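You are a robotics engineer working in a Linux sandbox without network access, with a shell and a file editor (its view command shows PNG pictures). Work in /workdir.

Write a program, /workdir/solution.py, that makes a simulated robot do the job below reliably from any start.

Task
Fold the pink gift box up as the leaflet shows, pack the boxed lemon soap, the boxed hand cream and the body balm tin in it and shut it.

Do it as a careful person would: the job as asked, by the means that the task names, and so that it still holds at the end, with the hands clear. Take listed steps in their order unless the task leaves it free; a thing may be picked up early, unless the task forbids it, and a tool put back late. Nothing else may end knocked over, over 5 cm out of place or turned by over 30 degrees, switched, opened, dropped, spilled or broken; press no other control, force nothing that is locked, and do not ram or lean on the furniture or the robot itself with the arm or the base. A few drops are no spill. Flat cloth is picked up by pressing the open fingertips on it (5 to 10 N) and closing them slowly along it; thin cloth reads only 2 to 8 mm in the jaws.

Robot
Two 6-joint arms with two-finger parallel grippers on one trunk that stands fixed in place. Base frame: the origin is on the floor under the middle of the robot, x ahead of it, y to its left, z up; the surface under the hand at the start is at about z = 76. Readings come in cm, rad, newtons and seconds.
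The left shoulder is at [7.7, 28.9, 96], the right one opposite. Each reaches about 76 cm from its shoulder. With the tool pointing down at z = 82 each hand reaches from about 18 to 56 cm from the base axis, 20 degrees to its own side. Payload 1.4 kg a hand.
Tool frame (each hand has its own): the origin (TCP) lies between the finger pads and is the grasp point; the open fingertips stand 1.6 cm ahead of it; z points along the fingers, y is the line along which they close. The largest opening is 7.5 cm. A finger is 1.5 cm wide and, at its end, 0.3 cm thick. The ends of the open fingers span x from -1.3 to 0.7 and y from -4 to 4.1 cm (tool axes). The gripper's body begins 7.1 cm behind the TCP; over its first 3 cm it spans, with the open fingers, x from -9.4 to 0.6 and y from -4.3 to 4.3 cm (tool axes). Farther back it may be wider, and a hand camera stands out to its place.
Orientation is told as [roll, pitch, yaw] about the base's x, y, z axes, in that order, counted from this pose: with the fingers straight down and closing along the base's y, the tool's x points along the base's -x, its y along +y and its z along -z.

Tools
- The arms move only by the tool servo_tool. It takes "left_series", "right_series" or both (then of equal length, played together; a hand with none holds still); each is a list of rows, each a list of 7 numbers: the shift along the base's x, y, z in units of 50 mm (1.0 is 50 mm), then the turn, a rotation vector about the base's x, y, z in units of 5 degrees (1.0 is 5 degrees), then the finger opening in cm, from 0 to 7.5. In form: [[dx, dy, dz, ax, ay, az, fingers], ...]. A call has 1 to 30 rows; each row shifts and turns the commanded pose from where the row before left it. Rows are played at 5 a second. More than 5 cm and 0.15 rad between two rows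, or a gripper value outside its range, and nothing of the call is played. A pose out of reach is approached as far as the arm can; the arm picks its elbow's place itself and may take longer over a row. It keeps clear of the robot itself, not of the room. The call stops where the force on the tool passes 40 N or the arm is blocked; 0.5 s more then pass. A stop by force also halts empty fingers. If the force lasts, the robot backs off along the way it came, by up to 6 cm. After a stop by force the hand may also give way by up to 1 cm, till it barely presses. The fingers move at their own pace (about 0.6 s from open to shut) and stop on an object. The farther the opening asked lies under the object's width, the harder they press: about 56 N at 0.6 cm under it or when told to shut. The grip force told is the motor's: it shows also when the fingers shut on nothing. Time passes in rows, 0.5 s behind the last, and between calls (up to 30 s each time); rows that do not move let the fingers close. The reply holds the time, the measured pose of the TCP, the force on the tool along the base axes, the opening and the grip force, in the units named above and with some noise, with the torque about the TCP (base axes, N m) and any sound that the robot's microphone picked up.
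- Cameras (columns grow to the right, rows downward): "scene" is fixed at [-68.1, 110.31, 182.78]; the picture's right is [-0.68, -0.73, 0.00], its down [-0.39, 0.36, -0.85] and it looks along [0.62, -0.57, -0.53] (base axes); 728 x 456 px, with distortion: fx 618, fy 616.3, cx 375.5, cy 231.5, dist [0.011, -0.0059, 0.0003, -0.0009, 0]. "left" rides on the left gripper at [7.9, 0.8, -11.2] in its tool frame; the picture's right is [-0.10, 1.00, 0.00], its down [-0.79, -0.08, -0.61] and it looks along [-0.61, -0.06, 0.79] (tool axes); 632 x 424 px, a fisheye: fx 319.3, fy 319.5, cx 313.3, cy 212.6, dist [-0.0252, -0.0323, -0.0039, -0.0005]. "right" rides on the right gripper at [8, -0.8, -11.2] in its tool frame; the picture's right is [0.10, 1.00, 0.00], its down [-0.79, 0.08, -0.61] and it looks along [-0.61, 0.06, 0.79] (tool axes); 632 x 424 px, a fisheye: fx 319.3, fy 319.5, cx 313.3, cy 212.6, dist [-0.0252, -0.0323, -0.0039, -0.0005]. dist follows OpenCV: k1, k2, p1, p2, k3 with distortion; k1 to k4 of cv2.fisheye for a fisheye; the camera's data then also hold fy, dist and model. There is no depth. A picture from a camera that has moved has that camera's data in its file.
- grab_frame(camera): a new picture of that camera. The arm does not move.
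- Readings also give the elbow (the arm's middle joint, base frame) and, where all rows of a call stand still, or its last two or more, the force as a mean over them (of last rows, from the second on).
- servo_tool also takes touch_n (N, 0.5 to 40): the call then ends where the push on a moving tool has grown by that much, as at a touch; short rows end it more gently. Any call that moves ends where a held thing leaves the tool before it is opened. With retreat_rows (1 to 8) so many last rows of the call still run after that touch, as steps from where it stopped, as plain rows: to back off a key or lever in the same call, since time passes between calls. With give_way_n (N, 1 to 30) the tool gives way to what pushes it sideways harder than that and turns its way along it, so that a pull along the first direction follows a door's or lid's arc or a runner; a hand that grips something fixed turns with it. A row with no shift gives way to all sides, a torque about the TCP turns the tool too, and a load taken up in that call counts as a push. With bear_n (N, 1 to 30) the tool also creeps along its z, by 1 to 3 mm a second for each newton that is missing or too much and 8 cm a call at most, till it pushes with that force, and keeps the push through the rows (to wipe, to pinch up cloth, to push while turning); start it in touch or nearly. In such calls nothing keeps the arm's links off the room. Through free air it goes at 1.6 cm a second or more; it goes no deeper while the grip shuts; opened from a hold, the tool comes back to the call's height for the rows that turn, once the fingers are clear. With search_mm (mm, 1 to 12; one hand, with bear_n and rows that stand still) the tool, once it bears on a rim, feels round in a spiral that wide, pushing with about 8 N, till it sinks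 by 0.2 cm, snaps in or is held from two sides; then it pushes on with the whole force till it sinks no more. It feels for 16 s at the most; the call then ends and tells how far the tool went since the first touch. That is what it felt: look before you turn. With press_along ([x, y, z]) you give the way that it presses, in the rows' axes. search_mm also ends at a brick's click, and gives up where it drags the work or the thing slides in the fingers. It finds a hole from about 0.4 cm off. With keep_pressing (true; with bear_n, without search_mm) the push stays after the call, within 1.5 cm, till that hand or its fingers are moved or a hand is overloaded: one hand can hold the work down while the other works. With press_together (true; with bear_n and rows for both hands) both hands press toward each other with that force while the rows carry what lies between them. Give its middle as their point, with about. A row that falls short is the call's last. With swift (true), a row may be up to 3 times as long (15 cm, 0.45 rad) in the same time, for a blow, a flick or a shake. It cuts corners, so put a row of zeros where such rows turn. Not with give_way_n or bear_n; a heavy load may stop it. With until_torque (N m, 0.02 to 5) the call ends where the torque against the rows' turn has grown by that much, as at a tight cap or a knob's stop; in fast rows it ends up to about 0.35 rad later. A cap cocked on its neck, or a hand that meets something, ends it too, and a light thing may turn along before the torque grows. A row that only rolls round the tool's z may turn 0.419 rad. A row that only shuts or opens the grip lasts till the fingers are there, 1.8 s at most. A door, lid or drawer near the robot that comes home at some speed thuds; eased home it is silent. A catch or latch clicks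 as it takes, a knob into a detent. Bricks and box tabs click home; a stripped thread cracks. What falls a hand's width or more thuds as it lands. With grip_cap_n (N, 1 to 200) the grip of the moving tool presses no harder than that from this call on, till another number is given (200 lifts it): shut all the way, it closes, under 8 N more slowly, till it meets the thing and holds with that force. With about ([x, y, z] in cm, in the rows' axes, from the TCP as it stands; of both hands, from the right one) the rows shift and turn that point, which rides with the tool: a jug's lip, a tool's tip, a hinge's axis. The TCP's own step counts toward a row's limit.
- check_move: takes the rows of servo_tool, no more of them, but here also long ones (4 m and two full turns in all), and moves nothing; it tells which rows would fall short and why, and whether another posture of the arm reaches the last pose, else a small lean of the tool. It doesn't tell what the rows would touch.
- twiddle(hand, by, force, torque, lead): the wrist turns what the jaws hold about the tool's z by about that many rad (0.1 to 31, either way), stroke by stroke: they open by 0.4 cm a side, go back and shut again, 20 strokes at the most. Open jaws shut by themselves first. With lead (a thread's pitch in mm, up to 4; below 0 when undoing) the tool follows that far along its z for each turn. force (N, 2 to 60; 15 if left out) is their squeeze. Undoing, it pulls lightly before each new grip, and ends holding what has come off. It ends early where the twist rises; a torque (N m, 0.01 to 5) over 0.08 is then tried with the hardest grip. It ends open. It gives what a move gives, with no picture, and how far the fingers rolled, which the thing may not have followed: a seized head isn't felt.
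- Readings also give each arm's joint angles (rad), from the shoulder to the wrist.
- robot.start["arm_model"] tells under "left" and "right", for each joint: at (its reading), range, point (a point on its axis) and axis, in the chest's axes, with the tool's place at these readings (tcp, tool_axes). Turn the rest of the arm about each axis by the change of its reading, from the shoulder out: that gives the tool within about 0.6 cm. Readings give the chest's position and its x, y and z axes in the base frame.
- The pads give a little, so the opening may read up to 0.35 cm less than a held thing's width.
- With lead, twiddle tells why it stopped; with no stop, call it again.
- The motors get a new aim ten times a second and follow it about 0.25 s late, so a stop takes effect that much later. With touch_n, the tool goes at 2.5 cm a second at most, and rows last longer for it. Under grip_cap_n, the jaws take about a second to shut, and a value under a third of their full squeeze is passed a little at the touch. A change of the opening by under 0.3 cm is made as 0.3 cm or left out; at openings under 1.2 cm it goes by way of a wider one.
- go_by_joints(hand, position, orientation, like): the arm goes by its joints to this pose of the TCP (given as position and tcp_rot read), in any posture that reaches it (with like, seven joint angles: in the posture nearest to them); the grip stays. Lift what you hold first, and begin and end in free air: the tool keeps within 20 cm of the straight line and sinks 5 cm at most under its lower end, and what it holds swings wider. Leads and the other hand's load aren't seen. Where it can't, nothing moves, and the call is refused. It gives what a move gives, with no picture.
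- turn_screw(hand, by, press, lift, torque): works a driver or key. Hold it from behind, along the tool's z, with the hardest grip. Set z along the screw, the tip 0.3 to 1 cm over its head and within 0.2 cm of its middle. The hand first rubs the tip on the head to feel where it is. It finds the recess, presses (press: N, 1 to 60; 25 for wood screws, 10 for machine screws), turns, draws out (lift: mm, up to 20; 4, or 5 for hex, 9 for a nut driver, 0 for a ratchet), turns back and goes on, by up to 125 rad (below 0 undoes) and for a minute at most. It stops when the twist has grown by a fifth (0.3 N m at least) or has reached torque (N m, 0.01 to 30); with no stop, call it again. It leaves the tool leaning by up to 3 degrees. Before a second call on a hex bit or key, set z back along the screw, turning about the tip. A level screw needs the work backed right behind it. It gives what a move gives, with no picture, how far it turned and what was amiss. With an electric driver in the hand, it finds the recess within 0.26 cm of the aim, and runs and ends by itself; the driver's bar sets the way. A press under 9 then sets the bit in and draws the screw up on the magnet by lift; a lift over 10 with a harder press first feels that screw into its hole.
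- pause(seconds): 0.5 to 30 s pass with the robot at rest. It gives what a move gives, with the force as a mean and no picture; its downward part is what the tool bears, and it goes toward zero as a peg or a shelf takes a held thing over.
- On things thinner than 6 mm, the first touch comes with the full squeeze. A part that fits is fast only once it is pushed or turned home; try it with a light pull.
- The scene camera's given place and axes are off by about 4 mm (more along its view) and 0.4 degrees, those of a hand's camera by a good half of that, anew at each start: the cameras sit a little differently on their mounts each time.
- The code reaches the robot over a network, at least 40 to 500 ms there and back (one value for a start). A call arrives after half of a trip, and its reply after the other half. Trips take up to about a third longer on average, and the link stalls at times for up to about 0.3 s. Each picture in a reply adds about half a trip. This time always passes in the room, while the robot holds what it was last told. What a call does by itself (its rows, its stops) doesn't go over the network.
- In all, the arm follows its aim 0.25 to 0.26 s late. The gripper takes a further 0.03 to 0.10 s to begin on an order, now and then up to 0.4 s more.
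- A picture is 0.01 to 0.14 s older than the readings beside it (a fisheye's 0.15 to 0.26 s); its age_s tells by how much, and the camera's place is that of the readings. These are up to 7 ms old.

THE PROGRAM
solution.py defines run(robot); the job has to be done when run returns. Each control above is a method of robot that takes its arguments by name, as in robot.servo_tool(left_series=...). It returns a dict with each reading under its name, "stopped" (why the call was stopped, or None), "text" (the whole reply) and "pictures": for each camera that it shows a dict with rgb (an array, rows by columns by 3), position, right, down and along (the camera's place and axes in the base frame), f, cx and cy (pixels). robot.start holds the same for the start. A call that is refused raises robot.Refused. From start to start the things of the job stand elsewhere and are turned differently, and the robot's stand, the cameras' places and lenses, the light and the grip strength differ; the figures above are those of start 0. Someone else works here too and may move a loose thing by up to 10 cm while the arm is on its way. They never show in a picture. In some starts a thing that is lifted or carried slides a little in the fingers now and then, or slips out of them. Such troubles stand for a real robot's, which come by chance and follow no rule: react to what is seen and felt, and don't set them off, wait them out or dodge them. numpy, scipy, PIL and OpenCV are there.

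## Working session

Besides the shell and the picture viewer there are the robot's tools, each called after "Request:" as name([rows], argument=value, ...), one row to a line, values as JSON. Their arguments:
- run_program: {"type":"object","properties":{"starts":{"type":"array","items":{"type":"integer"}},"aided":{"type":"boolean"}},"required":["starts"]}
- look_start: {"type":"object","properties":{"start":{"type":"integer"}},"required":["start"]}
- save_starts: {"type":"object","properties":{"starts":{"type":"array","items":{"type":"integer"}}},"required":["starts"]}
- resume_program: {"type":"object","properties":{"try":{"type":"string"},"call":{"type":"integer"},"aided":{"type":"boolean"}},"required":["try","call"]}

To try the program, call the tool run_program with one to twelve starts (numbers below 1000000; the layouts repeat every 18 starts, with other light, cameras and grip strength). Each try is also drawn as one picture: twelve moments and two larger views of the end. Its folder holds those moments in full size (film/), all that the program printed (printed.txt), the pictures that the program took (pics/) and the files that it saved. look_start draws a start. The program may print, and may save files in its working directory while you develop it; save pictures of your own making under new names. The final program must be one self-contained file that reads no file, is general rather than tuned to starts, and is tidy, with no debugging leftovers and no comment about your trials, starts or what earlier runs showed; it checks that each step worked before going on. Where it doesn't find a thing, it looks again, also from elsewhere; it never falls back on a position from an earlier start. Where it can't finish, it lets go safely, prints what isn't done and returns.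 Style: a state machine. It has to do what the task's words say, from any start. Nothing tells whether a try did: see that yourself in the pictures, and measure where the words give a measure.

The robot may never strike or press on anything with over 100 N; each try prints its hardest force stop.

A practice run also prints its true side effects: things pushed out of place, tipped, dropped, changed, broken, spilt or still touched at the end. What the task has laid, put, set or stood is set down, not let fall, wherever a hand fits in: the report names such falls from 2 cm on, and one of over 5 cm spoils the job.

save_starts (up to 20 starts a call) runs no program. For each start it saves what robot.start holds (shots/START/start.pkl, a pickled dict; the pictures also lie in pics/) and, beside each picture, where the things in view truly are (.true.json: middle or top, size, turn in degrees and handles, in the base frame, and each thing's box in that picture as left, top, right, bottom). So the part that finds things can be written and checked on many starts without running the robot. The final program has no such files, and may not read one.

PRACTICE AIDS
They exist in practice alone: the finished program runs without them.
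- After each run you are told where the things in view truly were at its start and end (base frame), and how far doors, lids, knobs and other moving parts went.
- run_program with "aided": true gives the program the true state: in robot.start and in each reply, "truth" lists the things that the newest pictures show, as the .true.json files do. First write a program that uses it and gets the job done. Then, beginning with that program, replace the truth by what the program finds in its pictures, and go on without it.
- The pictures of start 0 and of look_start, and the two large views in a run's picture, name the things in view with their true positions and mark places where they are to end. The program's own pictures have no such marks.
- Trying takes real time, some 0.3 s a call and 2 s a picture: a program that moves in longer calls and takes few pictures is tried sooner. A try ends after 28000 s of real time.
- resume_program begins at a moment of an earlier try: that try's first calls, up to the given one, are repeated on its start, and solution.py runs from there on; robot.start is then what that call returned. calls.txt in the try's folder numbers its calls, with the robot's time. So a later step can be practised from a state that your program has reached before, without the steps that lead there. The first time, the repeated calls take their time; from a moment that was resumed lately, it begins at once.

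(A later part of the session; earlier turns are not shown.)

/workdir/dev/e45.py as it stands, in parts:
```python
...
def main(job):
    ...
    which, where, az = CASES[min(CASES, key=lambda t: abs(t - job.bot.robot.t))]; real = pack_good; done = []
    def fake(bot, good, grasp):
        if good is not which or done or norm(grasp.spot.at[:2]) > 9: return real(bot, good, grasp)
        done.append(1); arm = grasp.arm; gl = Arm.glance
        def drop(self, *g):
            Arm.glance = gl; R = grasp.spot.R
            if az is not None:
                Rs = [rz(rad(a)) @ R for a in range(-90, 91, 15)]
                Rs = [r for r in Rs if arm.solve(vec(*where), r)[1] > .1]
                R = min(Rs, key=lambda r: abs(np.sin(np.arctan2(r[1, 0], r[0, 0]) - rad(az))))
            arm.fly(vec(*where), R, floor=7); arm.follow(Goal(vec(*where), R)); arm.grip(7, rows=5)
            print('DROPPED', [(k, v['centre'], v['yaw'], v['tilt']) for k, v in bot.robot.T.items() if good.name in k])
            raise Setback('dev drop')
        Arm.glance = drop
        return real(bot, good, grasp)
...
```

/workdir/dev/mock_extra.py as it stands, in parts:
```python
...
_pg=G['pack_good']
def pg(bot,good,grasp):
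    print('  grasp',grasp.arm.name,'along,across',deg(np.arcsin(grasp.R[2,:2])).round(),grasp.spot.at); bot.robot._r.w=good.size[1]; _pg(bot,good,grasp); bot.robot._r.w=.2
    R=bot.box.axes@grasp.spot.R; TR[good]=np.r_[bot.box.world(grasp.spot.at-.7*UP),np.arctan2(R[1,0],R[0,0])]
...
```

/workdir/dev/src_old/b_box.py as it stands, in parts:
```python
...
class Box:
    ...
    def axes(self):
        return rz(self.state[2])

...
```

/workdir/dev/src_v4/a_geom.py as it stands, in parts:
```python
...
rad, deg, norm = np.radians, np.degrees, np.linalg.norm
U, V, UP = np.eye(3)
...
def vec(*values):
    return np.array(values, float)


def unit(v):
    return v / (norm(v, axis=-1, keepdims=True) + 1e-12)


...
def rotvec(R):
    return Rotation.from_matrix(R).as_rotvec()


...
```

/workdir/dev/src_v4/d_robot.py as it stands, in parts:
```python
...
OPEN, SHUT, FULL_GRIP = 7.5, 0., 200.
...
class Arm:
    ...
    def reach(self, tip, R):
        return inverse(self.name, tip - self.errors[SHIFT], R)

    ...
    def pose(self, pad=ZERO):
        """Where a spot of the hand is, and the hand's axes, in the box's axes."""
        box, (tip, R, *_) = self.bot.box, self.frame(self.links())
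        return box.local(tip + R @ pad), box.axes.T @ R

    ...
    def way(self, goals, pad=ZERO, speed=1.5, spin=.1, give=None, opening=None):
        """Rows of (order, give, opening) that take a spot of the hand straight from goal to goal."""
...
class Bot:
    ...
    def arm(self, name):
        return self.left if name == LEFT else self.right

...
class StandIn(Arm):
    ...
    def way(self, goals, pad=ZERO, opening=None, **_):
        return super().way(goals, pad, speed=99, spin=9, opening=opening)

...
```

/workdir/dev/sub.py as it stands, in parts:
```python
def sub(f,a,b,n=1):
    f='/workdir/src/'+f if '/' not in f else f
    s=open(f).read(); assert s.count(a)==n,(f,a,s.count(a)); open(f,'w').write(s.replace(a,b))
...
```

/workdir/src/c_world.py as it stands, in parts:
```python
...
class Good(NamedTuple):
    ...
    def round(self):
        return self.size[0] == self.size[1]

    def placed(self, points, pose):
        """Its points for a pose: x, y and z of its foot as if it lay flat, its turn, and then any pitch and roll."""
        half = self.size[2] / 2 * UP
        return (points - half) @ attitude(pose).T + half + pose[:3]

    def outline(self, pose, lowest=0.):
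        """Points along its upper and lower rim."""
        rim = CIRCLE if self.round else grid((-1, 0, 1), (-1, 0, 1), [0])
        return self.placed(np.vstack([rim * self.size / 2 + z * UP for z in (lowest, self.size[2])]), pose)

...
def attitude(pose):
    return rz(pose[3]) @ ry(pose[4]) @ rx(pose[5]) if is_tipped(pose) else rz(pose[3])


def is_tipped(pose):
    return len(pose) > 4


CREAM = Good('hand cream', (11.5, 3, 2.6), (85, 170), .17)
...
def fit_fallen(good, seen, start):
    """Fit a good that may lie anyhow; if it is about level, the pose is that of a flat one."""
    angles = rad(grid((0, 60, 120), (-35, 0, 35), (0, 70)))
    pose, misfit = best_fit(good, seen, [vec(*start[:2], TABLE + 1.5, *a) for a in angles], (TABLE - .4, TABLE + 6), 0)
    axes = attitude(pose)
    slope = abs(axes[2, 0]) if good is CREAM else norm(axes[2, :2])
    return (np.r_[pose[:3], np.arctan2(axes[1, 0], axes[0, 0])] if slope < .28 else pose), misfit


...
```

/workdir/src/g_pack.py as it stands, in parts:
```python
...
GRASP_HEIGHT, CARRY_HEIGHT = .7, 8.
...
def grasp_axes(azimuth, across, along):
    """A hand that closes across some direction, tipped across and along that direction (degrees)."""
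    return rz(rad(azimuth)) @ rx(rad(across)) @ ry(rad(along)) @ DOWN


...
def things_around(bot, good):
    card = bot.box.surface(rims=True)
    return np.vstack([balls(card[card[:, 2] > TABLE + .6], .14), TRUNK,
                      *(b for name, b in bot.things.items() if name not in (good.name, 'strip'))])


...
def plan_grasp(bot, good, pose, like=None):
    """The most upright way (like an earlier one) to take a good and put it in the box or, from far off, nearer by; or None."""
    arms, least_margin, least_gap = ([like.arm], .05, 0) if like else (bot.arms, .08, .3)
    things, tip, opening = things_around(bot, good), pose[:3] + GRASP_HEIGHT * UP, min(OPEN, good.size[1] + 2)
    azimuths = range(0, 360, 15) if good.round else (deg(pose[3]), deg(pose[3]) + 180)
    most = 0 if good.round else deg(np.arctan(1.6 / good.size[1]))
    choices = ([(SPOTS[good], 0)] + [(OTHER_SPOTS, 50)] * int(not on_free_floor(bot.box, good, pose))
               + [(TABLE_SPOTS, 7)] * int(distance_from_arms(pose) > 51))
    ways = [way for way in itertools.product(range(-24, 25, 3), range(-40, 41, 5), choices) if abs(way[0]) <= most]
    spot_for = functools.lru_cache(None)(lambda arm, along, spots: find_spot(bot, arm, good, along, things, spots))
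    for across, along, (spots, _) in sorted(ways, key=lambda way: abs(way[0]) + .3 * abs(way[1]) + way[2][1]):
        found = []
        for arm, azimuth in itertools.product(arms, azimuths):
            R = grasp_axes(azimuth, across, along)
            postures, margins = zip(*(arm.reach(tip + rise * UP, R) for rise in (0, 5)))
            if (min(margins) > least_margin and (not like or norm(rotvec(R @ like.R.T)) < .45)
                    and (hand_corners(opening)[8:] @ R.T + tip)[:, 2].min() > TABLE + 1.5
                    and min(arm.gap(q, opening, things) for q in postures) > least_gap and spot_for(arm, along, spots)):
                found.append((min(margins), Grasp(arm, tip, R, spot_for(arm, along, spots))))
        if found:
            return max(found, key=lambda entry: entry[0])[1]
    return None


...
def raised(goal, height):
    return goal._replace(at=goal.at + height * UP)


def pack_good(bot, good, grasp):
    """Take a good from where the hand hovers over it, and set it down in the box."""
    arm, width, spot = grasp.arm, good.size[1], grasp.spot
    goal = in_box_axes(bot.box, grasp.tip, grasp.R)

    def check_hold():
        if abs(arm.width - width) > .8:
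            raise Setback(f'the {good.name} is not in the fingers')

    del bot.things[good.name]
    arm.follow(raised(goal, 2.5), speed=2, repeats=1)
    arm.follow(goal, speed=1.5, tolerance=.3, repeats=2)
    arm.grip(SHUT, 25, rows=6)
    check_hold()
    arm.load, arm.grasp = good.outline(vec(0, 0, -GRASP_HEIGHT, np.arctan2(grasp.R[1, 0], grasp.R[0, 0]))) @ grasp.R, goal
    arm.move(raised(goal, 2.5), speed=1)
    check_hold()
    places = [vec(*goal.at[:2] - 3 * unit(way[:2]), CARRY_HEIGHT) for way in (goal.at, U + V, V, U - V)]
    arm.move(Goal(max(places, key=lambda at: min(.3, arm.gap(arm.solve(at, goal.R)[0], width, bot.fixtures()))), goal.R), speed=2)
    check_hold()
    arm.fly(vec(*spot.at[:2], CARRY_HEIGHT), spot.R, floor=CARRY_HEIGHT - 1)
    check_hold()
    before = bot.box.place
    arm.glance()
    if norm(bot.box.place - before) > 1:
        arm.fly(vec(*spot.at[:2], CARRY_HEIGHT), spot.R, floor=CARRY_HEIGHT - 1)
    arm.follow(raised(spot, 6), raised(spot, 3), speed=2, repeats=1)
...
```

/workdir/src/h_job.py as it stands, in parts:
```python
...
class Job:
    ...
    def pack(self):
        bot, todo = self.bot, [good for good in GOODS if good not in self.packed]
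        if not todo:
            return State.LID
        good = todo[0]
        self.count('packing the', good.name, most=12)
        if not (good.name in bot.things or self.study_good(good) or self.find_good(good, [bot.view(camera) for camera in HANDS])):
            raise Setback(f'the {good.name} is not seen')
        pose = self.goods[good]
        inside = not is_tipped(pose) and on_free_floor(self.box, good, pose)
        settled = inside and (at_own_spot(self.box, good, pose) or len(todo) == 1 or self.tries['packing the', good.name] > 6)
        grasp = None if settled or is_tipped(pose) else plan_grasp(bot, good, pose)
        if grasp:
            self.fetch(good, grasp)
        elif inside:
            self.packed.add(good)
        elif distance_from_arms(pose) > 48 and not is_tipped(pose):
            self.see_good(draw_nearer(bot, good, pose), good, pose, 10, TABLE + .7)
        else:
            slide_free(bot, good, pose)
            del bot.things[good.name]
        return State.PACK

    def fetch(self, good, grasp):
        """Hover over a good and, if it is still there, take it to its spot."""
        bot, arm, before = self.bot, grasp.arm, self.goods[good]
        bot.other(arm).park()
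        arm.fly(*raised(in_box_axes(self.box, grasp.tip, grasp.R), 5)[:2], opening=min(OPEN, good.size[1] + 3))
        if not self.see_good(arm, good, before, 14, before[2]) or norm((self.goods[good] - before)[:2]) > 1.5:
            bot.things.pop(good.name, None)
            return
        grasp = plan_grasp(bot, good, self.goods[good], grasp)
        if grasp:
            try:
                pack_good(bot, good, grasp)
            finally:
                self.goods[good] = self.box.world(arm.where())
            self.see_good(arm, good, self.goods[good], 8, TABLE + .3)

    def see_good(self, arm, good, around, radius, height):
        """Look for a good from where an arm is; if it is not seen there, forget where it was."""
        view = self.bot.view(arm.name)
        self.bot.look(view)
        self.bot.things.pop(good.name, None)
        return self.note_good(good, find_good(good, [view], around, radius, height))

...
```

View /workdir/runs/088_start70/film.png

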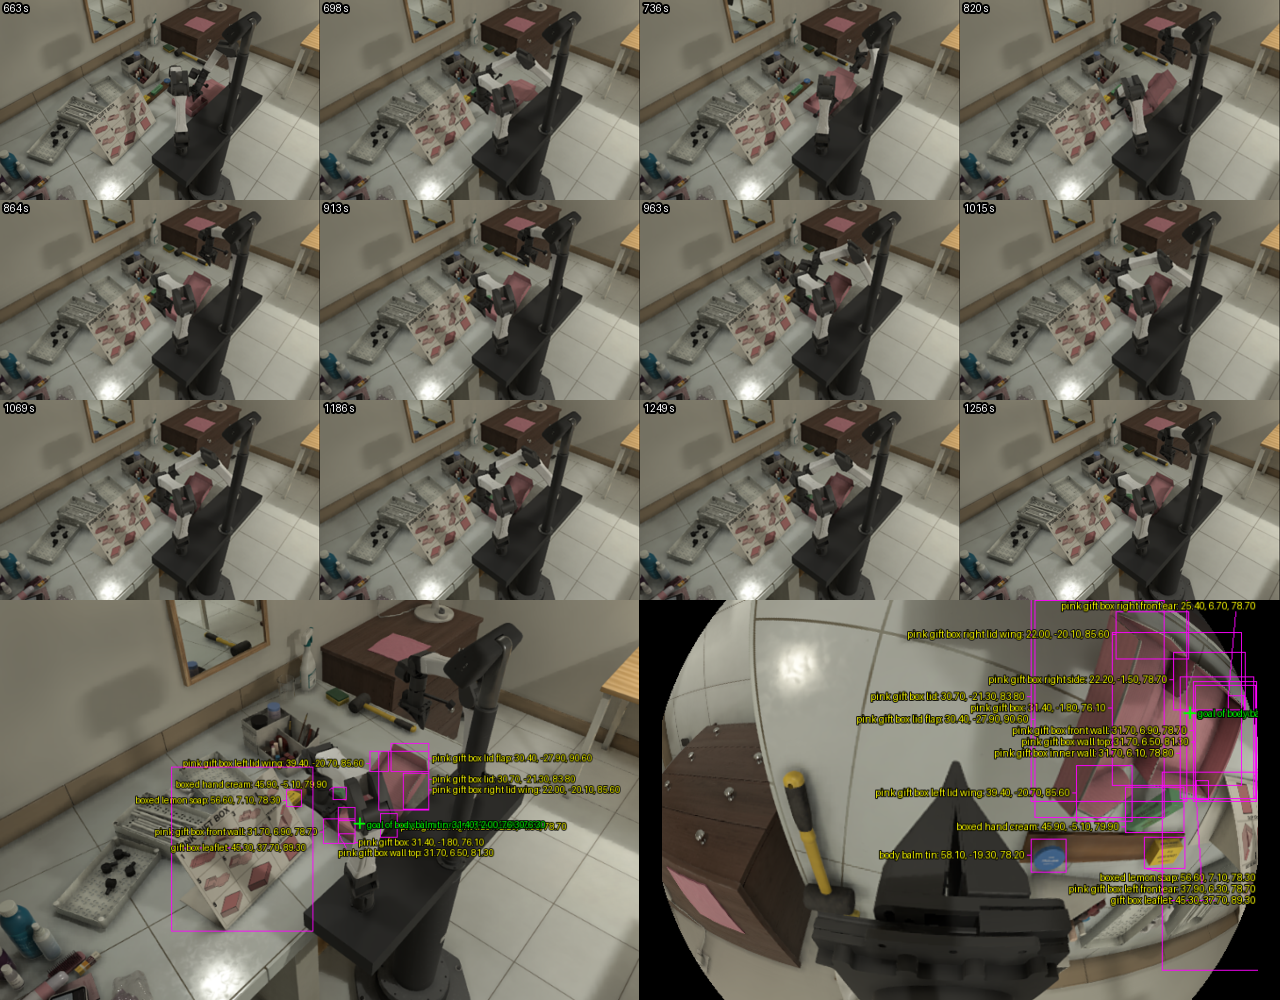

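```bash
cd /workdir; grep -H -B4 -A9 -E "held thing left|is not in the fingers" runs/0[678]*/log.txt | grep -v "look@" | cut -c1-210 | grep -A8 -B1 "pack_good" | head -90
```

```text
runs/080_start40/log.txt-  good lemon soap [ 55.2 -19.   76.6  86.7] [55.3, -19.2, 78.3] 87.0 0
runs/080_start40/log.txt-> pack_good lemon soap @479 t976
runs/080_start40/log.txt:Setback: the lemon soap is not in the fingers.
runs/080_start40/log.txt-## RECOVER @484 t984 fw90? wt83 iw96? bw39 f58? Fs89 Ffe90? Fbe85 Fw90 Ns90? Nfe90 Nbe87? Nw89? [33.1 -2.2 -3. ]
runs/080_start40/log.txt-## PACK @497 t1012 fw90 wt83 iw96 bw39 f58? Fs89 Ffe90 Fbe85 Fw90? Ns90 Nfe90 Nbe87 Nw89? [33.1 -2.2 -3. ]
runs/080_start40/log.txt-  good lemon soap [ 54.7 -19.   76.5  84.8] [54.9, -19.2, 78.3] 86.0 0
runs/080_start40/log.txt-> pack_good lemon soap @499 t1016
runs/080_start40/log.txt-  = fw90 wt83 iw96 bw39 f58? Fs89 Ffe90? Fbe85 Fw90? Ns90 Nfe90 Nbe87 Nw89 [33.1 -2.2 -3. ]
--
runs/080_start43/log.txt-  ? iw 50/50 sd4.4 51/60
runs/080_start43/log.txt-  = fw29 iw60 Fs85 Ffe86 Fbe86 Ns81 Nfe86 Nbe87 Nw1? [33.1 -9.   1. ]
runs/080_start43/log.txt-> roll_front @290 t547
runs/080_start43/log.txt:  TEXT 307 stopped in row 4 (left hand): the held thing left the tool; the commanded pose is now the measured one
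runs/080_start43/log.txt-> click_front @313 t577
runs/080_start43/log.txt-  TEXT 320 heard: click, click
--
runs/080_start43/log.txt-  good hand cream [56.7  7.1 76.5 91.6] [56.7, 6.9, 78.3] -89.0 0
runs/080_start43/log.txt-> pack_good hand cream @407 t781
runs/080_start43/log.txt:  TEXT 416 stopped in row 12 (left hand): the held thing left the tool; the commanded pose is now the measured one
runs/080_start43/log.txt:Setback: stopped in row 12 (left hand): the held thing left the tool; the commanded pose is now the measured one.
runs/080_start43/log.txt-## RECOVER @416 t796 fw89 wt86 iw93 bw38 f57 Fs89 Ffe90 Fbe86 Fw90 Ns90 Nfe90? Nbe87? Nw88? [32.9 -2.  -3. ]
runs/080_start43/log.txt-## PACK @423 t816 fw89 wt86 iw93 bw38 f57? Fs89 Ffe90 Fbe86 Fw90? Ns90 Nfe90 Nbe87 Nw88 [32.9 -2.  -3. ]
runs/080_start43/log.txt-  good hand cream [48.3 -2.6 76.  82.6] [48.0, -2.5, 77.5] -99.0 90
runs/080_start43/log.txt-  good hand cream [48.1 -2.4 75.9 81.1] [48.0, -2.5, 77.5] -99.0 90
runs/080_start43/log.txt-> pack_good hand cream @427 t820
--
runs/080_start45/log.txt-  ? iw 49/49 sd4.3 51/60
runs/080_start45/log.txt-  = fw27 iw60 Fs85 Ffe86 Fbe87 Ns83 Nfe87 Nbe87 Nw1? [33.3 -8.6  1. ]
runs/080_start45/log.txt-> roll_front @331 t701
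runs/080_start45/log.txt:  TEXT 349 stopped in row 3 (left hand): the held thing left the tool; the commanded pose is now the measured one
runs/080_start45/log.txt:  TEXT 351 stopped in row 2 (left hand): the held thing left the tool; the commanded pose is now the measured one
runs/080_start45/log.txt:  TEXT 352 stopped in row 1 (left hand): the held thing left the tool; the commanded pose is now the measured one
runs/080_start45/log.txt-> click_front @356 t738
--
runs/083_start68/log.txt-  good hand cream [61.1 -3.  76.9 88.5] [61.1, -2.7, 78.3] -91.0 0
runs/083_start68/log.txt-> pack_good hand cream @402 t913
runs/083_start68/log.txt:  TEXT 410 stopped in row 3 (right hand): the held thing left the tool; the commanded  [4.0, 1.43] [1. 1.]
runs/083_start68/log.txt:Setback: stopped in row 3 (right hand): the held thing left the tool; the commanded pose is now the measured one.
runs/083_start68/log.txt-## RECOVER @410 t928 fw89? wt86? iw93? bw40? f57? Fs89 Ffe90? Fbe87? Fw90? Ns90? Nfe90? Nbe87? Nw90? [32.9 -1.9 -3. ] [4.0, 1.43]
runs/083_start68/log.txt-## PACK @419 t955 fw89 wt86 iw93 bw40 f57? Fs89 Ffe90? Fbe87 Fw90 Ns90 Nfe90? Nbe87 Nw90 [32.9 -1.9 -3. ] []
runs/083_start68/log.txt-  good hand cream None [60.3, -3.4, 78.3] -91.0 0
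runs/083_start68/log.txt-  good hand cream [60.4 -3.8 76.8 89.5] [60.3, -3.4, 78.3] -91.0 0
runs/083_start68/log.txt-  good hand cream [60.3 -3.8 76.8 88.1] [60.3, -3.4, 78.3] -91.0 0
--
--
runs/083_start71/log.txt-  good body balm tin [ 47.9 -27.2  76.2  -2.2] [47.8, -27.0, 77.2] 67.0 0
runs/083_start71/log.txt-> pack_good body balm tin @465 t1004
runs/083_start71/log.txt:Setback: the body balm tin is not in the fingers.
runs/083_start71/log.txt-## RECOVER @469 t1014 fw90 wt85 iw94 bw40 f58 Fs89 Ffe90? Fbe87 Fw90 Ns90? Nfe90 Nbe87? Nw89? [32.9 -1.7 -2. ] [4.0, 0.0]
runs/083_start71/log.txt-## PACK @481 t1042 fw90 wt85 iw94 bw40 f58? Fs89 Ffe90 Fbe87 Fw90 Ns90 Nfe90? Nbe87 Nw89? [32.9 -1.7 -2. ] []
runs/083_start71/log.txt-  good body balm tin [ 46.8 -32.9  76.2  -2.2] [46.8, -32.4, 77.2] 67.0 0
runs/083_start71/log.txt-  good body balm tin [ 46.9 -32.5  76.1  -1.7] [46.8, -32.4, 77.2] 67.0 0
runs/083_start71/log.txt-> pack_good body balm tin @486 t1059
```

```bash
cd /workdir; cat src/a_geom.py | sed -n 1,207p
```

```text
"""Fold the pink gift box as its leaflet shows, pack the three toiletries and shut the lid.

Lengths are in cm. The box's own axes are u (away from the robot), v (to the box's front)
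and z (up from the table). A hand's place is the point between its fingertips.
"""
import collections
import copy
import enum
import functools
import itertools
import re
from typing import NamedTuple

import cv2
import numpy as np
from scipy.ndimage import map_coordinates
from scipy.optimize import least_squares
from scipy.spatial.distance import cdist
from scipy.spatial.transform import Rotation

rad, deg, norm = np.radians, np.degrees, np.linalg.norm
U, V, UP = np.eye(3)
ZERO = np.zeros(3)
TABLE = 76.0
LEFT, RIGHT = HANDS = ('left', 'right')
SCENE = 'scene'
SIDE = {LEFT: 1., RIGHT: -1.}
OTHER = {LEFT: RIGHT, RIGHT: LEFT}


class Setback(Exception):
    """A step did not go as it should have."""


# ---------------------------------------------------------------- geometry

def vec(*values):
    return np.array(values, float)


def unit(v):
    return v / (norm(v, axis=-1, keepdims=True) + 1e-12)


def turn(rotvec):
    return cv2.Rodrigues(np.asarray(rotvec, float))[0]


def rotvec(R):
    return Rotation.from_matrix(R).as_rotvec()


def rx(a):
    c, s = np.cos(a), np.sin(a)
    return np.array([[1, 0, 0], [0, c, -s], [0, s, c]])


def ry(a):
    c, s = np.cos(a), np.sin(a)
    return np.array([[c, 0, s], [0, 1, 0], [-s, 0, c]])


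def rz(a):
    c, s = np.cos(a), np.sin(a)
    return np.array([[c, -s, 0], [s, c, 0], [0, 0, 1]])


def wrap(a):
    return (a + np.pi) % (2 * np.pi) - np.pi


def polar(first, second, degrees):
    """The direction that is turned from the first one toward the second."""
    return np.cos(rad(degrees)) * first + np.sin(rad(degrees)) * second


def balls(points, radius):
    return np.c_[points, np.full(len(points), radius)]


def grid(*axes):
    return np.array(list(itertools.product(*axes)), float)


def segment_distance(points, a, b):
    t = np.clip((points - a) @ (b - a) / ((b - a) @ (b - a)), 0, 1)
    return norm(points - a - t[:, None] * (b - a), axis=1)


# ---------------------------------------------------------------- the arms' build

DOWN = np.diag([-1., 1, -1])
TIP = vec(0, 0, 1.66)
LIMITS = np.array([[-2.583, 3.019], [-1.536, 2.059], [0.035, 3.054],
                   [-1.536, 1.536], [0.035, 3.107], [-2.059, 2.059]])
STIFFNESS = vec(80, 80, 80, 10, 10, 10)
SHOULDER = {LEFT: vec(6, 30), RIGHT: vec(6, -30)}
UPPER_ARM, FOREARM, FOREARM_KINK = 26.4, np.hypot(24.5, 6), np.arctan2(6, 24.5)
PLATE = np.array([(-10, -42, 80), (16.4, 42, 85)])
LINK_WEIGHTS = vec(1.4, 1, .45, .4, .65) * 9.81


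def hand(yaw=0, lean_u=0, lean_v=0):
    """Tool axes: fingers down, turned by yaw, then tipped toward +v and +u (degrees)."""
    return ry(-rad(lean_u)) @ rx(rad(lean_v)) @ rz(rad(yaw)) @ DOWN


def forward(h, q, shift=ZERO):
    """Fingertips, tool axes, and each joint's place and axis, for joint angles q."""
    s = SIDE[h]
    base, Ra = vec(*SHOULDER[h], 96) + shift, rz(-s * q[0])
    shoulder, Rb = base + 2 * Ra[:, 0], Ra @ ry(q[1])
    elbow, Rc = shoulder + UPPER_ARM * Rb[:, 2], Rb @ ry(q[2] - np.pi / 2)
    wrist, Rd = elbow + Rc @ vec(24.5, 0, 6), Rc @ ry(q[3] - np.pi / 2)
    palm, Re = wrist - 7.4 * Rd[:, 2], Rd @ rx(s * (q[4] - np.pi / 2))
    R = Re @ rz(s * q[5]) @ DOWN
    places = np.array([base, shoulder, elbow, wrist, palm, palm])
    axes = np.array([-s * UP, Ra[:, 1], Ra[:, 1], Ra[:, 1], s * Rd[:, 0], s * Re[:, 2]])
    return palm + R @ (vec(4.4, 0, 16.63) + TIP), R, places, axes


def inverse(h, tip, R):
    """Joint angles for a pose, and the margin (rad) to the nearest limit; below 0 is out of reach."""
    s = SIDE[h]
    palm = tip - R @ (vec(4.4, 0, 16.63) + TIP) - vec(*SHOULDER[h], 96)
    azimuth = np.arctan2(palm[1], palm[0])
    z = rz(-azimuth) @ R[:, 2]
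    sideways, pitch = np.arcsin(np.clip(z[1], -1, 1)), np.arctan2(-z[0], -z[2])
    out, up = np.hypot(palm[0], palm[1]) - 2 + 7.4 * np.sin(pitch), palm[2] + 7.4 * np.cos(pitch)
    span = np.hypot(out, up)
    bend = np.arccos(np.clip((span ** 2 - UPPER_ARM ** 2 - FOREARM ** 2) / (2 * UPPER_ARM * FOREARM), -1, 1))
    q1 = np.arctan2(out, up) - np.arctan2(FOREARM * np.sin(bend), UPPER_ARM + FOREARM * np.cos(bend))
    q2 = bend + FOREARM_KINK
    roll = (rz(azimuth) @ ry(pitch) @ rx(sideways)).T @ R @ DOWN
    q = vec(-s * azimuth, q1, q2, wrap(pitch + np.pi - q1 - q2), np.pi / 2 + s * sideways,
            s * np.arctan2(roll[1, 0], roll[0, 0]))
    return q, min(joint_margin(q), (UPPER_ARM + FOREARM - span) / 10, (norm(palm[:2]) - 8) / 15)


def nearest(h, tip, R, start):
    """The joint angles that come nearest to a pose that is out of reach; its place counts more than its turn."""
    def misfit(q):
        at, axes, *_ = forward(h, q)
        return np.r_[at - tip, 4 * rotvec(axes @ R.T)]

    low, high = np.maximum(LIMITS[:, 0] + .04, [-9, -9, FOREARM_KINK + .1, -9, -9, -9]), LIMITS[:, 1] - .04
    fit = least_squares(misfit, np.clip(start, low, high), bounds=(low, high), max_nfev=15)
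    return fit.x, norm(fit.fun)


def joint_margin(q):
    return min((q - LIMITS[:, 0]).min(), (LIMITS[:, 1] - q).min())


def gravity_torque(h, q):
    _, R, P, axes = forward(h, q)
    middles = np.vstack([(P[1:4] + P[2:5]) / 2, P[4] + 3 * R[:, 2], P[4] + 8 * R[:, 2] + R[:, 0]])
    torque = np.zeros(6)
    for i in range(1, 6):
        lever = LINK_WEIGHTS[i - 1:] @ (middles[i - 1:] - P[i]) / 100
        torque[i] = lever[0] * axes[i, 1] - lever[1] * axes[i, 0]
    return torque


def hand_distance(points, opening):
    """Signed distance of points (tool axes, from the fingertips) to the fingers, body and camera."""
    def solid(*faces):
        faces = np.array(faces)
        return norm(np.maximum(faces, 0), axis=0) + np.minimum(faces.max(0), 0)

    top = np.maximum
    x, wide, back = points[..., 0], np.abs(points[..., 1]), -points[..., 2]
    y = wide - opening / 2
    return np.min([
        solid(top(-back, back - 3), top(x - .67 - .06 * back, (-.54 - .73 * back - x) / 1.24),
              top(-y, y - .27 - .13 * back)),
        solid(top(3 - back, back - 8), top(x - 1, top((2.37 - 1.7 * back - x) / 1.97, -9.2 - x)),
              top(-y, top((y + .6 - .42 * back) / 1.08, y - 2.3))),
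        solid(top(7.6 - back, back - 10.8), top(x - .7, -9.4 - x), wide - 4.4),
        solid(top(10 - back, back - 22), np.hypot(x + 4.4, wide) - 3.3),
        solid(top(11.3 - back, back - 17), top(x - 10.8, -x), wide - 2.6)], axis=0)


def hand_corners(opening):
    """Corners of the hand's outline, in tool axes from the fingertips."""
    rings = ((0, (-.54, .67), opening / 2 + .27), (3, (-2.8, .9), opening / 2 + .66),
             (7, (-9.3, 1), opening / 2 + 2.3), (10.8, (-9.4, .7), 4.4),
             (11.3, (6, 10.8), 2.6), (17, (-7.7, 3, 10.8), 2.6))
    return np.array([(x, s * y, -back) for back, xs, y in rings for x in xs for s in (-1, 1)])


def limbs(frame):
    """Both ends and the radius of the upper arm, the forearm, the wrist and the motor that stands out ahead of the wrist."""
    _, _, P, axes = frame
    ahead = np.cross(axes[3], unit(P[3] - P[4]))
    return (P[1], P[2], 4.), (P[2], P[3], 3.7), (P[3], P[4], 4.), (P[4], P[4] + 7.5 * ahead, 3.8)


def arm_balls(frame, opening):
    """Balls (x, y, z, radius) that roughly cover an arm and its hand."""
    tip, R, *_ = frame
    links = [balls(np.linspace(a, b, int(norm(b - a) / 3.5) + 1), radius) for a, b, radius in limbs(frame)]
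    fingers = [(x, s * (opening / 2 + y), z, r) for s in (-1, 1)
               for x, y, z, r in ((0, 0, -.7, 1), (-.8, 0, -2.7, 1.9), (-1.3, .3, -5, 2.6), (-4.5, .3, -6, 2.6))]
    parts = np.array(fingers + [(x, y, -9, 3.3) for x in (-1.8, -6.8) for y in (-2.2, 2.2)]
                     + [(-4.4, 0, -14, 4), (3, 0, -15, 2), (8.5, 0, -13.5, 3)])
    return np.vstack(links + [np.c_[parts[:, :3] @ R.T + tip, parts[:, 3]]])
```

```bash
cd /workdir/dev; cat > /tmp/p.py <<'EOF'
from sub import *
sub('c_world.py', '''    axes = attitude(pose)
    slope = abs(axes[2, 0]) if good is CREAM else norm(axes[2, :2])
    return (np.r_[pose[:3], np.arctan2(axes[1, 0], axes[0, 0])] if slope < .28 else pose), misfit
''', '''    alike = np.pi / 2 if good is CREAM else np.pi
    pose[5] -= alike * np.round(pose[5] / alike)
    level = abs(pose[4]) < .15 and abs(pose[5]) < (1 if good is CREAM else .2)
    return (pose[:4] if level else pose), misfit
''')
sub('g_pack.py', '''    things, tip, opening = things_around(bot, good), pose[:3] + GRASP_HEIGHT * UP, min(OPEN, good.size[1] + 2)
    azimuths = range(0, 360, 15) if good.round else (deg(pose[3]), deg(pose[3]) + 180)
''', '''    things, tip, opening = things_around(bot, good), good.placed(GRASP_HEIGHT * UP, pose), min(OPEN, good.size[1] + 2)
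    azimuths = range(0, 360, 15 if good.round else 180)
''')
sub('g_pack.py', '''            R = grasp_axes(azimuth, across, along)
            postures, margins = zip(*(arm.reach(tip + rise * UP, R) for rise in (0, 5)))
            if (min(margins) > least_margin and (not like or norm(rotvec(R @ like.R.T)) < .45)
''', '''            R = attitude(pose) @ grasp_axes(azimuth, across, along)
            postures, margins = zip(*(arm.reach(tip + rise * UP, R) for rise in (0, 5)))
            if (min(margins) > least_margin and (not like or norm(rotvec(R @ like.R.T)) < .45)
                    and R[2, 2] < -.68 and abs(R[2, 1]) < rad(most + 10)
''')
sub('g_pack.py', '''def pack_good(bot, good, grasp):''', '''def pack_good(bot, good, pose, grasp):''')
sub('g_pack.py', '''    arm.load, arm.grasp = good.outline(vec(0, 0, -GRASP_HEIGHT, np.arctan2(grasp.R[1, 0], grasp.R[0, 0]))) @ grasp.R, goal
''', '''    arm.load, arm.grasp = (good.outline(pose) - grasp.tip) @ grasp.R, goal
''')
sub('g_pack.py', '''    places = [vec(*goal.at[:2] - 3 * unit(way[:2]), CARRY_HEIGHT) for way in (goal.at, U + V, V, U - V)]
''', '''    places = ([raised(goal, 6).at] if is_tipped(pose) else
              [vec(*goal.at[:2] - 3 * unit(way[:2]), max(CARRY_HEIGHT, goal.at[2] + 3)) for way in (goal.at, U + V, V, U - V)])
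''')
sub('h_job.py', '''        grasp = None if settled or is_tipped(pose) else plan_grasp(bot, good, pose)
''', '''        grasp = None if settled else plan_grasp(bot, good, pose)
''')
sub('h_job.py', '''        if not self.see_good(arm, good, before, 14, before[2]) or norm((self.goods[good] - before)[:2]) > 1.5:
            bot.things.pop(good.name, None)
            return
        grasp = plan_grasp(bot, good, self.goods[good], grasp)
        if grasp:
            try:
                pack_good(bot, good, grasp)
''', '''        if not is_tipped(before):
            if not self.see_good(arm, good, before, 14, before[2]) or norm((self.goods[good] - before)[:2]) > 1.5:
                bot.things.pop(good.name, None)
                return
            grasp = plan_grasp(bot, good, self.goods[good], grasp)
        if grasp:
            try:
                pack_good(bot, good, self.goods[good], grasp)
''')
EOF
cat sub.py; python3 /tmp/p.py 2>&1 || (cp /tmp/p.py ./p_.py; python3 p_.py; rm p_.py)
sed -i 's/def pg(bot,good,grasp):/def pg(bot,good,pose,grasp):/; s/_pg(bot,good,grasp)/_pg(bot,good,pose,grasp)/' mock_extra.py
sed -i 's/def fake(bot, good, grasp)/def fake(bot, good, pose, grasp)/; s/real(bot, good, grasp)/real(bot, good, pose, grasp)/g' e45.py
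export OMP_NUM_THREADS=1; ./build.sh STOP=LID 083_start70:456 083_start71:416 083_start69:467 083_start67:419 083_start68:399 083_start65:461 e45.py; grep -n "def pack_good" ../src/g_pack.py
```

```text
def sub(f,a,b,n=1):
    f='/workdir/src/'+f if '/' not in f else f
    s=open(f).read(); assert s.count(a)==n,(f,a,s.count(a)); open(f,'w').write(s.replace(a,b))
def between(f,a,b,new):
    f='/workdir/src/'+f if '/' not in f else f
    s=open(f).read(); i=s.index(a); j=s.index(b,i) if b else len(s); open(f,'w').write(s[:i]+new+s[j:])
Traceback (most recent call last):
  File "/tmp/p.py", line 1, in <module>
    from sub import *
ModuleNotFoundError: No module named 'sub'
built
97:def pack_good(bot, good, pose, grasp):
```

Request:
resume_program(try="083_start70", call=456, aided=true)

```text
start 70: the program ran to its end; ended at 1064 s after 113 calls; force stops 0; side effects: none; picture: runs/089_start70/film.png
truly, at the start (base frame, cm): pink gift box middle [29.8, -14.9, 76.1], turned -159.0 degrees; boxed lemon soap middle [56.6, 7.1, 78.3], turned -85.0 degrees; pink gift box inside top [29.9, -15.1, 76.3], turned -159.0 degrees; boxed hand cream middle [57.4, -6.8, 78.3], turned -85.0 degrees; body balm tin middle [58.1, -19.3, 78.2], turned -87.0 degrees; gift box leaflet middle [45.3, 37.7, 89.3], turned -85.0 degrees; pink gift box back wall middle [33.8, -25.5, 76.1], turned to -0.0 degrees (shut 90.0, open 0.0); pink gift box lid middle [37.5, -35.5, 76.1], turned to 0.0 degrees (shut 90.0, open 0.0); pink gift box right back ear middle [22.8, -29.5, 76.1], turned to 0.0 degrees (shut 90.0, open 0.0); pink gift box left back ear middle [44.7, -21.3, 76.1], turned to 0.0 degrees (shut 90.0, open 0.0); pink gift box right lid wing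 middle [27.6, -39.5, 76.1], turned to 0.0 degrees (shut 90.0, open 0.0); pink gift box left lid wing middle [47.6, -32.0, 76.1], turned to 0.0 degrees (shut 90.0, open 0.0); pink gift box right side middle [18.8, -19.0, 76.1], turned to 0.0 degrees (shut 90.0, open 0.0); pink gift box left side middle [40.8, -10.8, 76.1], turned to 0.0 degrees (shut 90.0, open 0.0); pink gift box lid flap middle [41.1, -45.1, 76.1], turned to 0.0 degrees (shut 90.0, open 0.0); pink gift box front wall middle [25.9, -4.4, 76.1], turned to -0.0 degrees (shut 90.0, open 0.0)
truly, at the end (base frame, cm): pink gift box middle [32.9, -1.5, 76.1], turned 177.0 degrees; boxed lemon soap middle [30.5, -5.1, 77.6], turned 177.0 degrees; pink gift box inside top [32.9, -1.7, 76.3], turned 177.0 degrees; boxed hand cream middle [37.6, -2.5, 77.6], turned 86.0 degrees; body balm tin middle [30.3, 1.6, 77.5], turned 92.0 degrees; pink gift box right back ear middle [26.2, -9.6, 78.7], turned to 86.7 degrees (shut 90.0, open 0.0); pink gift box right side middle [23.7, -1.0, 78.7], turned to 89.8 degrees (shut 90.0, open 0.0); pink gift box back wall middle [32.3, -12.2, 77.7], turned to 38.1 degrees (shut 90.0, open 0.0); pink gift box left back ear middle [38.8, -10.4, 78.7], turned to 85.2 degrees (shut 90.0, open 0.0); pink gift box wall top middle [33.3, 6.9, 81.3], turned to 82.2 degrees (shut 90.0, open 0.0); pink gift box inner wall middle [33.3, 6.5, 78.8], turned to 96.9 degrees (shut 90.0, open 0.0); pink gift box left side middle [42.1, -2.0, 78.7], turned to 89.2 degrees (shut 90.0, open 0.0); pink gift box right front ear middle [27.1, 7.2, 78.7], turned to 89.6 degrees (shut 90.0, open 0.0); pink gift box front wall middle [33.3, 7.2, 78.7], turned to 89.5 degrees (shut 90.0, open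 0.0); pink gift box lid middle [31.9, -20.6, 84.3], turned to -0.3 degrees (shut 90.0, open 0.0); pink gift box right lid wing middle [23.2, -19.2, 86.1], turned to 89.1 degrees (shut 90.0, open 0.0)
truly, parts that move: pink gift box back wall turns from 90 (shut) to 0 (open) degrees: -0 at the start, -0 to 39 on the way, 38.1 at the end; pink gift box lid turns from 90 (shut) to 0 (open) degrees: 0 at the start, -0.3 to 0 on the way, -0.3 at the end; pink gift box right back ear turns from 90 (shut) to 0 (open) degrees: 0 at the start, 0 to 86.7 on the way, 86.7 at the end; pink gift box left back ear turns from 90 (shut) to 0 (open) degrees: 0 at the start, 0 to 85.3 on the way, 85.2 at the end; pink gift box right lid wing turns from 90 (shut) to 0 (open) degrees: 0 at the start, 0 to 89.1 on the way, 89.1 at the end; pink gift box left lid wing turns from 90 (shut) to 0 (open) degrees: 0 at the start, 0 to 90 on the way, 90 at the end; pink gift box right side turns from 90 (shut) to 0 (open) degrees: 0 at the start, 0 to 89.8 on the way, 89.8 at the end; pink gift box left side turns from 90 (shut) to 0 (open) degrees: 0 at the start, 0 to 89.2 on the way, 89.2 at the end
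```

```bash
cd /workdir; grep -v "look@" runs/089_start70/log.txt | cut -c1-170 | head -60
```

```text
  good hand cream [ 57.4  -6.7  76.8 -85.4] [57.4, -6.8, 78.3] -85.0 0
> pack_good hand cream [57.4 -6.7 76.8 -1.5] @459 t870
DROPPED [('boxed hand cream', [44.0, -1.5, 81.4], -3.0, 53)]
Setback: dev drop.
## RECOVER @470 t896 fw90 wt82 iw97 bw39 f57? Fs89 Ffe90 Fbe85 Fw90 Ns90 Nfe90? Nbe87 Nw89? [33.1 -1.4 -3. ] [4.0, 7.04]
## PACK @483 t927 fw90 wt82 iw97 bw39 f57? Fs89 Ffe90? Fbe85 Fw90? Ns90 Nfe90 Nbe87 Nw89 [33.1 -1.4 -3. ] []
  good hand cream [45.4 -1.2 79.1 -1.3 41.6  2.2] [45.1, -1.2, 80.7] -4.0 40
> pack_good hand cream [45.4 -1.2 79.1 -0.   0.7  0. ] @491 t946
  = fw90 wt82 iw97 bw38 f57? Fs89 Ffe90 Fbe85 Fw90 Ns90 Nfe90 Nbe87 Nw89? [32.9 -1.5 -3. ]
  good hand cream [37.7 -1.9 76.1 84.2] [37.6, -2.5, 77.6] 86.0 0
  good body balm tin [ 58.1 -19.6  77.1  -3.3] [58.1, -19.3, 78.2] -87.0 0
> pack_good body balm tin [ 58.1 -19.6  77.1  -0.1] @511 t978
  = fw90 wt82 iw97 bw38 f57? Fs89 Ffe90? Fbe85 Fw90? Ns90 Nfe90 Nbe87 Nw89 [32.9 -1.5 -3. ]
  good body balm tin [30.3  1.7 76.3 -3.3] [30.3, 1.6, 77.5] 92.0 0
  good lemon soap [56.6  7.3 77.1 94.4] [56.6, 7.1, 78.3] -85.0 0
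> pack_good lemon soap [56.6  7.3 77.1  1.6] @531 t1010
  = fw90 wt82 iw97? bw38 f57 Fs89? Ffe90? Fbe85 Fw90 Ns90? Nfe90 Nbe87? Nw89? [32.9 -1.5 -3. ]
  good lemon soap [ 47.7 -26.   76.1  87.9] [47.7, -26.2, 77.3] -92.0 0
  good lemon soap [ 47.5 -26.7  75.9  88.4] [47.7, -26.2, 77.3] -92.0 0
> pack_good lemon soap [ 47.5 -26.7  75.9   1.5] @552 t1040
  = fw90 wt82 iw97 bw38 f57? Fs89 Ffe90? Fbe85 Fw90? Ns90 Nfe90 Nbe87 Nw89 [32.9 -1.5 -3. ]
  good lemon soap [31.  -5.2 76.2 -2. ] [30.5, -5.1, 77.6] 177.0 0
## LID @569 t1064 fw90 wt82 iw97 bw38 f57? Fs89 Ffe90? Fbe85 Fw90? Ns90 Nfe90 Nbe87 Nw89 [32.9 -1.5 -3. ] []
END LID calls 569 sim 1064 real 135 fw90 wt82 iw97 bw38 f57? Fs89 Ffe90? Fbe85 Fw90? Ns90 Nfe90 Nbe87 Nw89
```

Request:
resume_program(try="083_start71", call=416, aided=true)

```text
start 71: the program ran to its end; ended at 1153 s after 115 calls; force stops 0; side effects: none; picture: runs/090_start71/film.png
truly, at the start (base frame, cm): pink gift box middle [38.4, -7.7, 76.1], turned -173.0 degrees; boxed lemon soap middle [59.6, -1.6, 78.3], turned -79.0 degrees; pink gift box inside top [38.4, -7.8, 76.3], turned -173.0 degrees; boxed hand cream middle [61.8, -15.4, 78.3], turned -79.0 degrees; body balm tin middle [63.9, -27.7, 78.2], turned -81.0 degrees; pink gift box right front ear middle [25.5, 2.2, 76.1], turned to -0.0 degrees (shut 90.0, open 0.0); pink gift box inner wall middle [36.4, 9.2, 76.1], turned to -0.0 degrees (shut 90.0, open 0.0); pink gift box wall top middle [36.7, 6.4, 76.1], turned to -0.0 degrees (shut 90.0, open 0.0); pink gift box front wall middle [37.1, 3.5, 76.1], turned to -0.0 degrees (shut 90.0, open 0.0); pink gift box right back ear middle [28.1, -20.1, 76.1], turned to 0.0 degrees (shut 90.0, open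 0.0); pink gift box back wall middle [39.7, -18.8, 76.1], turned to -0.0 degrees (shut 90.0, open 0.0); pink gift box right lid wing middle [30.4, -31.0, 76.1], turned to 0.0 degrees (shut 90.0, open 0.0); pink gift box lid middle [40.9, -29.4, 76.1], turned to 0.0 degrees (shut 90.0, open 0.0); pink gift box right side middle [26.7, -9.0, 76.1], turned to 0.0 degrees (shut 90.0, open 0.0); pink gift box left back ear middle [51.3, -17.4, 76.1], turned to 0.0 degrees (shut 90.0, open 0.0); pink gift box lid flap middle [42.1, -39.6, 76.1], turned to 0.0 degrees (shut 90.0, open 0.0)
truly, at the end (base frame, cm): pink gift box middle [32.9, -1.6, 76.1], turned 177.0 degrees; boxed lemon soap middle [30.5, -6.0, 77.6], turned -2.0 degrees; pink gift box inside top [32.9, -1.8, 76.3], turned 177.0 degrees; boxed hand cream middle [37.7, -2.0, 77.6], turned 87.0 degrees; body balm tin middle [30.3, 2.0, 77.5], turned -132.0 degrees; pink gift box right back ear middle [26.3, -9.8, 78.7], turned to 87.2 degrees (shut 90.0, open 0.0); pink gift box back wall middle [32.5, -12.3, 77.8], turned to 39.6 degrees (shut 90.0, open 0.0); pink gift box right side middle [23.8, -1.3, 78.7], turned to 90.4 degrees (shut 90.0, open 0.0); pink gift box left back ear middle [38.9, -10.4, 78.8], turned to 87.4 degrees (shut 90.0, open 0.0); pink gift box wall top middle [33.3, 6.7, 81.3], turned to 84.6 degrees (shut 90.0, open 0.0); pink gift box left side middle [42.1, -2.1, 78.7], turned to 88.9 degrees (shut 90.0, open 0.0); pink gift box inner wall middle [33.3, 6.3, 78.8], turned to 94.5 degrees (shut 90.0, open 0.0); pink gift box front wall middle [33.3, 7.0, 78.7], turned to 89.5 degrees (shut 90.0, open 0.0); pink gift box right front ear middle [27.1, 7.0, 78.7], turned to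 89.6 degrees (shut 90.0, open 0.0); pink gift box lid middle [32.1, -20.5, 84.6], turned to -0.1 degrees (shut 90.0, open 0.0); pink gift box right lid wing middle [23.4, -19.1, 86.3], turned to 89.1 degrees (shut 90.0, open 0.0)
truly, parts that move: pink gift box right front ear turns from 90 (shut) to 0 (open) degrees: -0 at the start, -22.7 to 152.5 on the way, 89.6 at the end; pink gift box inner wall turns from 90 (shut) to 0 (open) degrees: -0 at the start, -0 to 127.4 on the way, 94.5 at the end; pink gift box wall top turns from 90 (shut) to 0 (open) degrees: -0 at the start, -0.1 to 85.1 on the way, 84.6 at the end; pink gift box front wall turns from 90 (shut) to 0 (open) degrees: -0 at the start, -0.1 to 90.7 on the way, 89.5 at the end; pink gift box right back ear turns from 90 (shut) to 0 (open) degrees: 0 at the start, -22.7 to 150 on the way, 87.2 at the end; pink gift box back wall turns from 90 (shut) to 0 (open) degrees: -0 at the start, -2.1 to 50.3 on the way, 39.6 at the end; pink gift box right lid wing turns from 90 (shut) to 0 (open) degrees: 0 at the start, -0.6 to 153.1 on the way, 89.1 at the end; pink gift box lid turns from 90 (shut) to 0 (open) degrees: 0 at the start, -1.6 to 13 on the way, -0.1 at the end
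```

Request:
resume_program(try="083_start69", call=467, aided=true)

```text
start 69: the program ran to its end; ended at 1098 s after 85 calls; force stops 0; side effects: boxed lemon soap was let fall 4 cm into its place; picture: runs/091_start69/film.png
truly, at the start (base frame, cm): pink gift box middle [35.4, 8.5, 76.1], turned 168.0 degrees; boxed lemon soap middle [57.7, 16.4, 78.3], turned -92.0 degrees; pink gift box inside top [35.3, 8.4, 76.3], turned 168.0 degrees; boxed hand cream middle [56.7, 2.4, 78.3], turned -92.0 degrees; body balm tin middle [55.9, -10.1, 78.2], turned -94.0 degrees; pink gift box front wall middle [37.7, 19.5, 76.1], turned to -0.0 degrees (shut 90.0, open 0.0); pink gift box wall top middle [38.2, 22.3, 76.1], turned to -0.0 degrees (shut 90.0, open 0.0); pink gift box back wall middle [33.1, -2.5, 76.1], turned to -0.0 degrees (shut 90.0, open 0.0); pink gift box inner wall middle [38.8, 25.1, 76.1], turned to -0.0 degrees (shut 90.0, open 0.0); pink gift box right back ear middle [21.7, 0.0, 76.1], turned to 0.0 degrees (shut 90.0, open 0.0); pink gift box lid middle [30.9, -13.0, 76.1], turned to 0.0 degrees (shut 90.0, open 0.0); pink gift box right lid wing middle [20.4, -11.1, 76.1], turned to 0.0 degrees (shut 90.0, open 0.0); pink gift box right front ear middle [26.2, 21.9, 76.1], turned to -0.0 degrees (shut 90.0, open 0.0); pink gift box right side middle [23.9, 10.9, 76.1], turned to 0.0 degrees (shut 90.0, open 0.0); pink gift box left front ear middle [49.1, 17.2, 76.1], turned to -0.0 degrees (shut 90.0, open 0.0); pink gift box lid flap middle [28.9, -23.0, 76.1], turned to 0.0 degrees (shut 90.0, open 0.0)
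truly, at the end (base frame, cm): pink gift box middle [33.4, -2.1, 76.1], turned 177.0 degrees; boxed lemon soap middle [30.6, -6.0, 77.6], turned 178.0 degrees; pink gift box inside top [33.4, -2.3, 76.3], turned 177.0 degrees; boxed hand cream middle [38.3, -2.3, 77.6], turned 88.0 degrees; body balm tin middle [30.5, 1.9, 77.5], turned -23.0 degrees; pink gift box right back ear middle [26.7, -10.3, 78.7], turned to 86.9 degrees (shut 90.0, open 0.0); pink gift box right side middle [24.3, -1.7, 78.7], turned to 89.8 degrees (shut 90.0, open 0.0); pink gift box back wall middle [32.9, -12.8, 77.8], turned to 39.2 degrees (shut 90.0, open 0.0); pink gift box left back ear middle [39.4, -10.9, 78.7], turned to 86.7 degrees (shut 90.0, open 0.0); pink gift box wall top middle [33.8, 6.2, 81.3], turned to 86.4 degrees (shut 90.0, open 0.0); pink gift box inner wall middle [33.8, 5.8, 78.8], turned to 92.8 degrees (shut 90.0, open 0.0); pink gift box left side middle [42.6, -2.5, 78.7], turned to 89.0 degrees (shut 90.0, open 0.0); pink gift box right front ear middle [27.6, 6.5, 78.7], turned to 89.6 degrees (shut 90.0, open 0.0); pink gift box front wall middle [33.8, 6.6, 78.7], turned to 89.4 degrees (shut 90.0, open 0.0); pink gift box lid middle [32.5, -21.0, 84.5], turned to -0.1 degrees (shut 90.0, open 0.0); pink gift box right lid wing middle [23.9, -19.6, 86.3], turned to 88.8 degrees (shut 90.0, open 0.0)
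truly, parts that move: pink gift box front wall turns from 90 (shut) to 0 (open) degrees: -0 at the start, -0.1 to 90.9 on the way, 89.4 at the end; pink gift box wall top turns from 90 (shut) to 0 (open) degrees: -0 at the start, -0 to 87.7 on the way, 86.4 at the end; pink gift box back wall turns from 90 (shut) to 0 (open) degrees: -0 at the start, -2 to 44.5 on the way, 39.2 at the end; pink gift box inner wall turns from 90 (shut) to 0 (open) degrees: -0 at the start, -0 to 127 on the way, 92.8 at the end; pink gift box right back ear turns from 90 (shut) to 0 (open) degrees: 0 at the start, -16.2 to 150 on the way, 86.9 at the end; pink gift box lid turns from 90 (shut) to 0 (open) degrees: 0 at the start, -1.3 to 12.5 on the way, -0.1 at the end; pink gift box right lid wing turns from 90 (shut) to 0 (open) degrees: 0 at the start, 0 to 152.9 on the way, 88.8 at the end; pink gift box right front ear turns from 90 (shut) to 0 (open) degrees: -0 at the start, -16.2 to 150.4 on the way, 89.6 at the end
```

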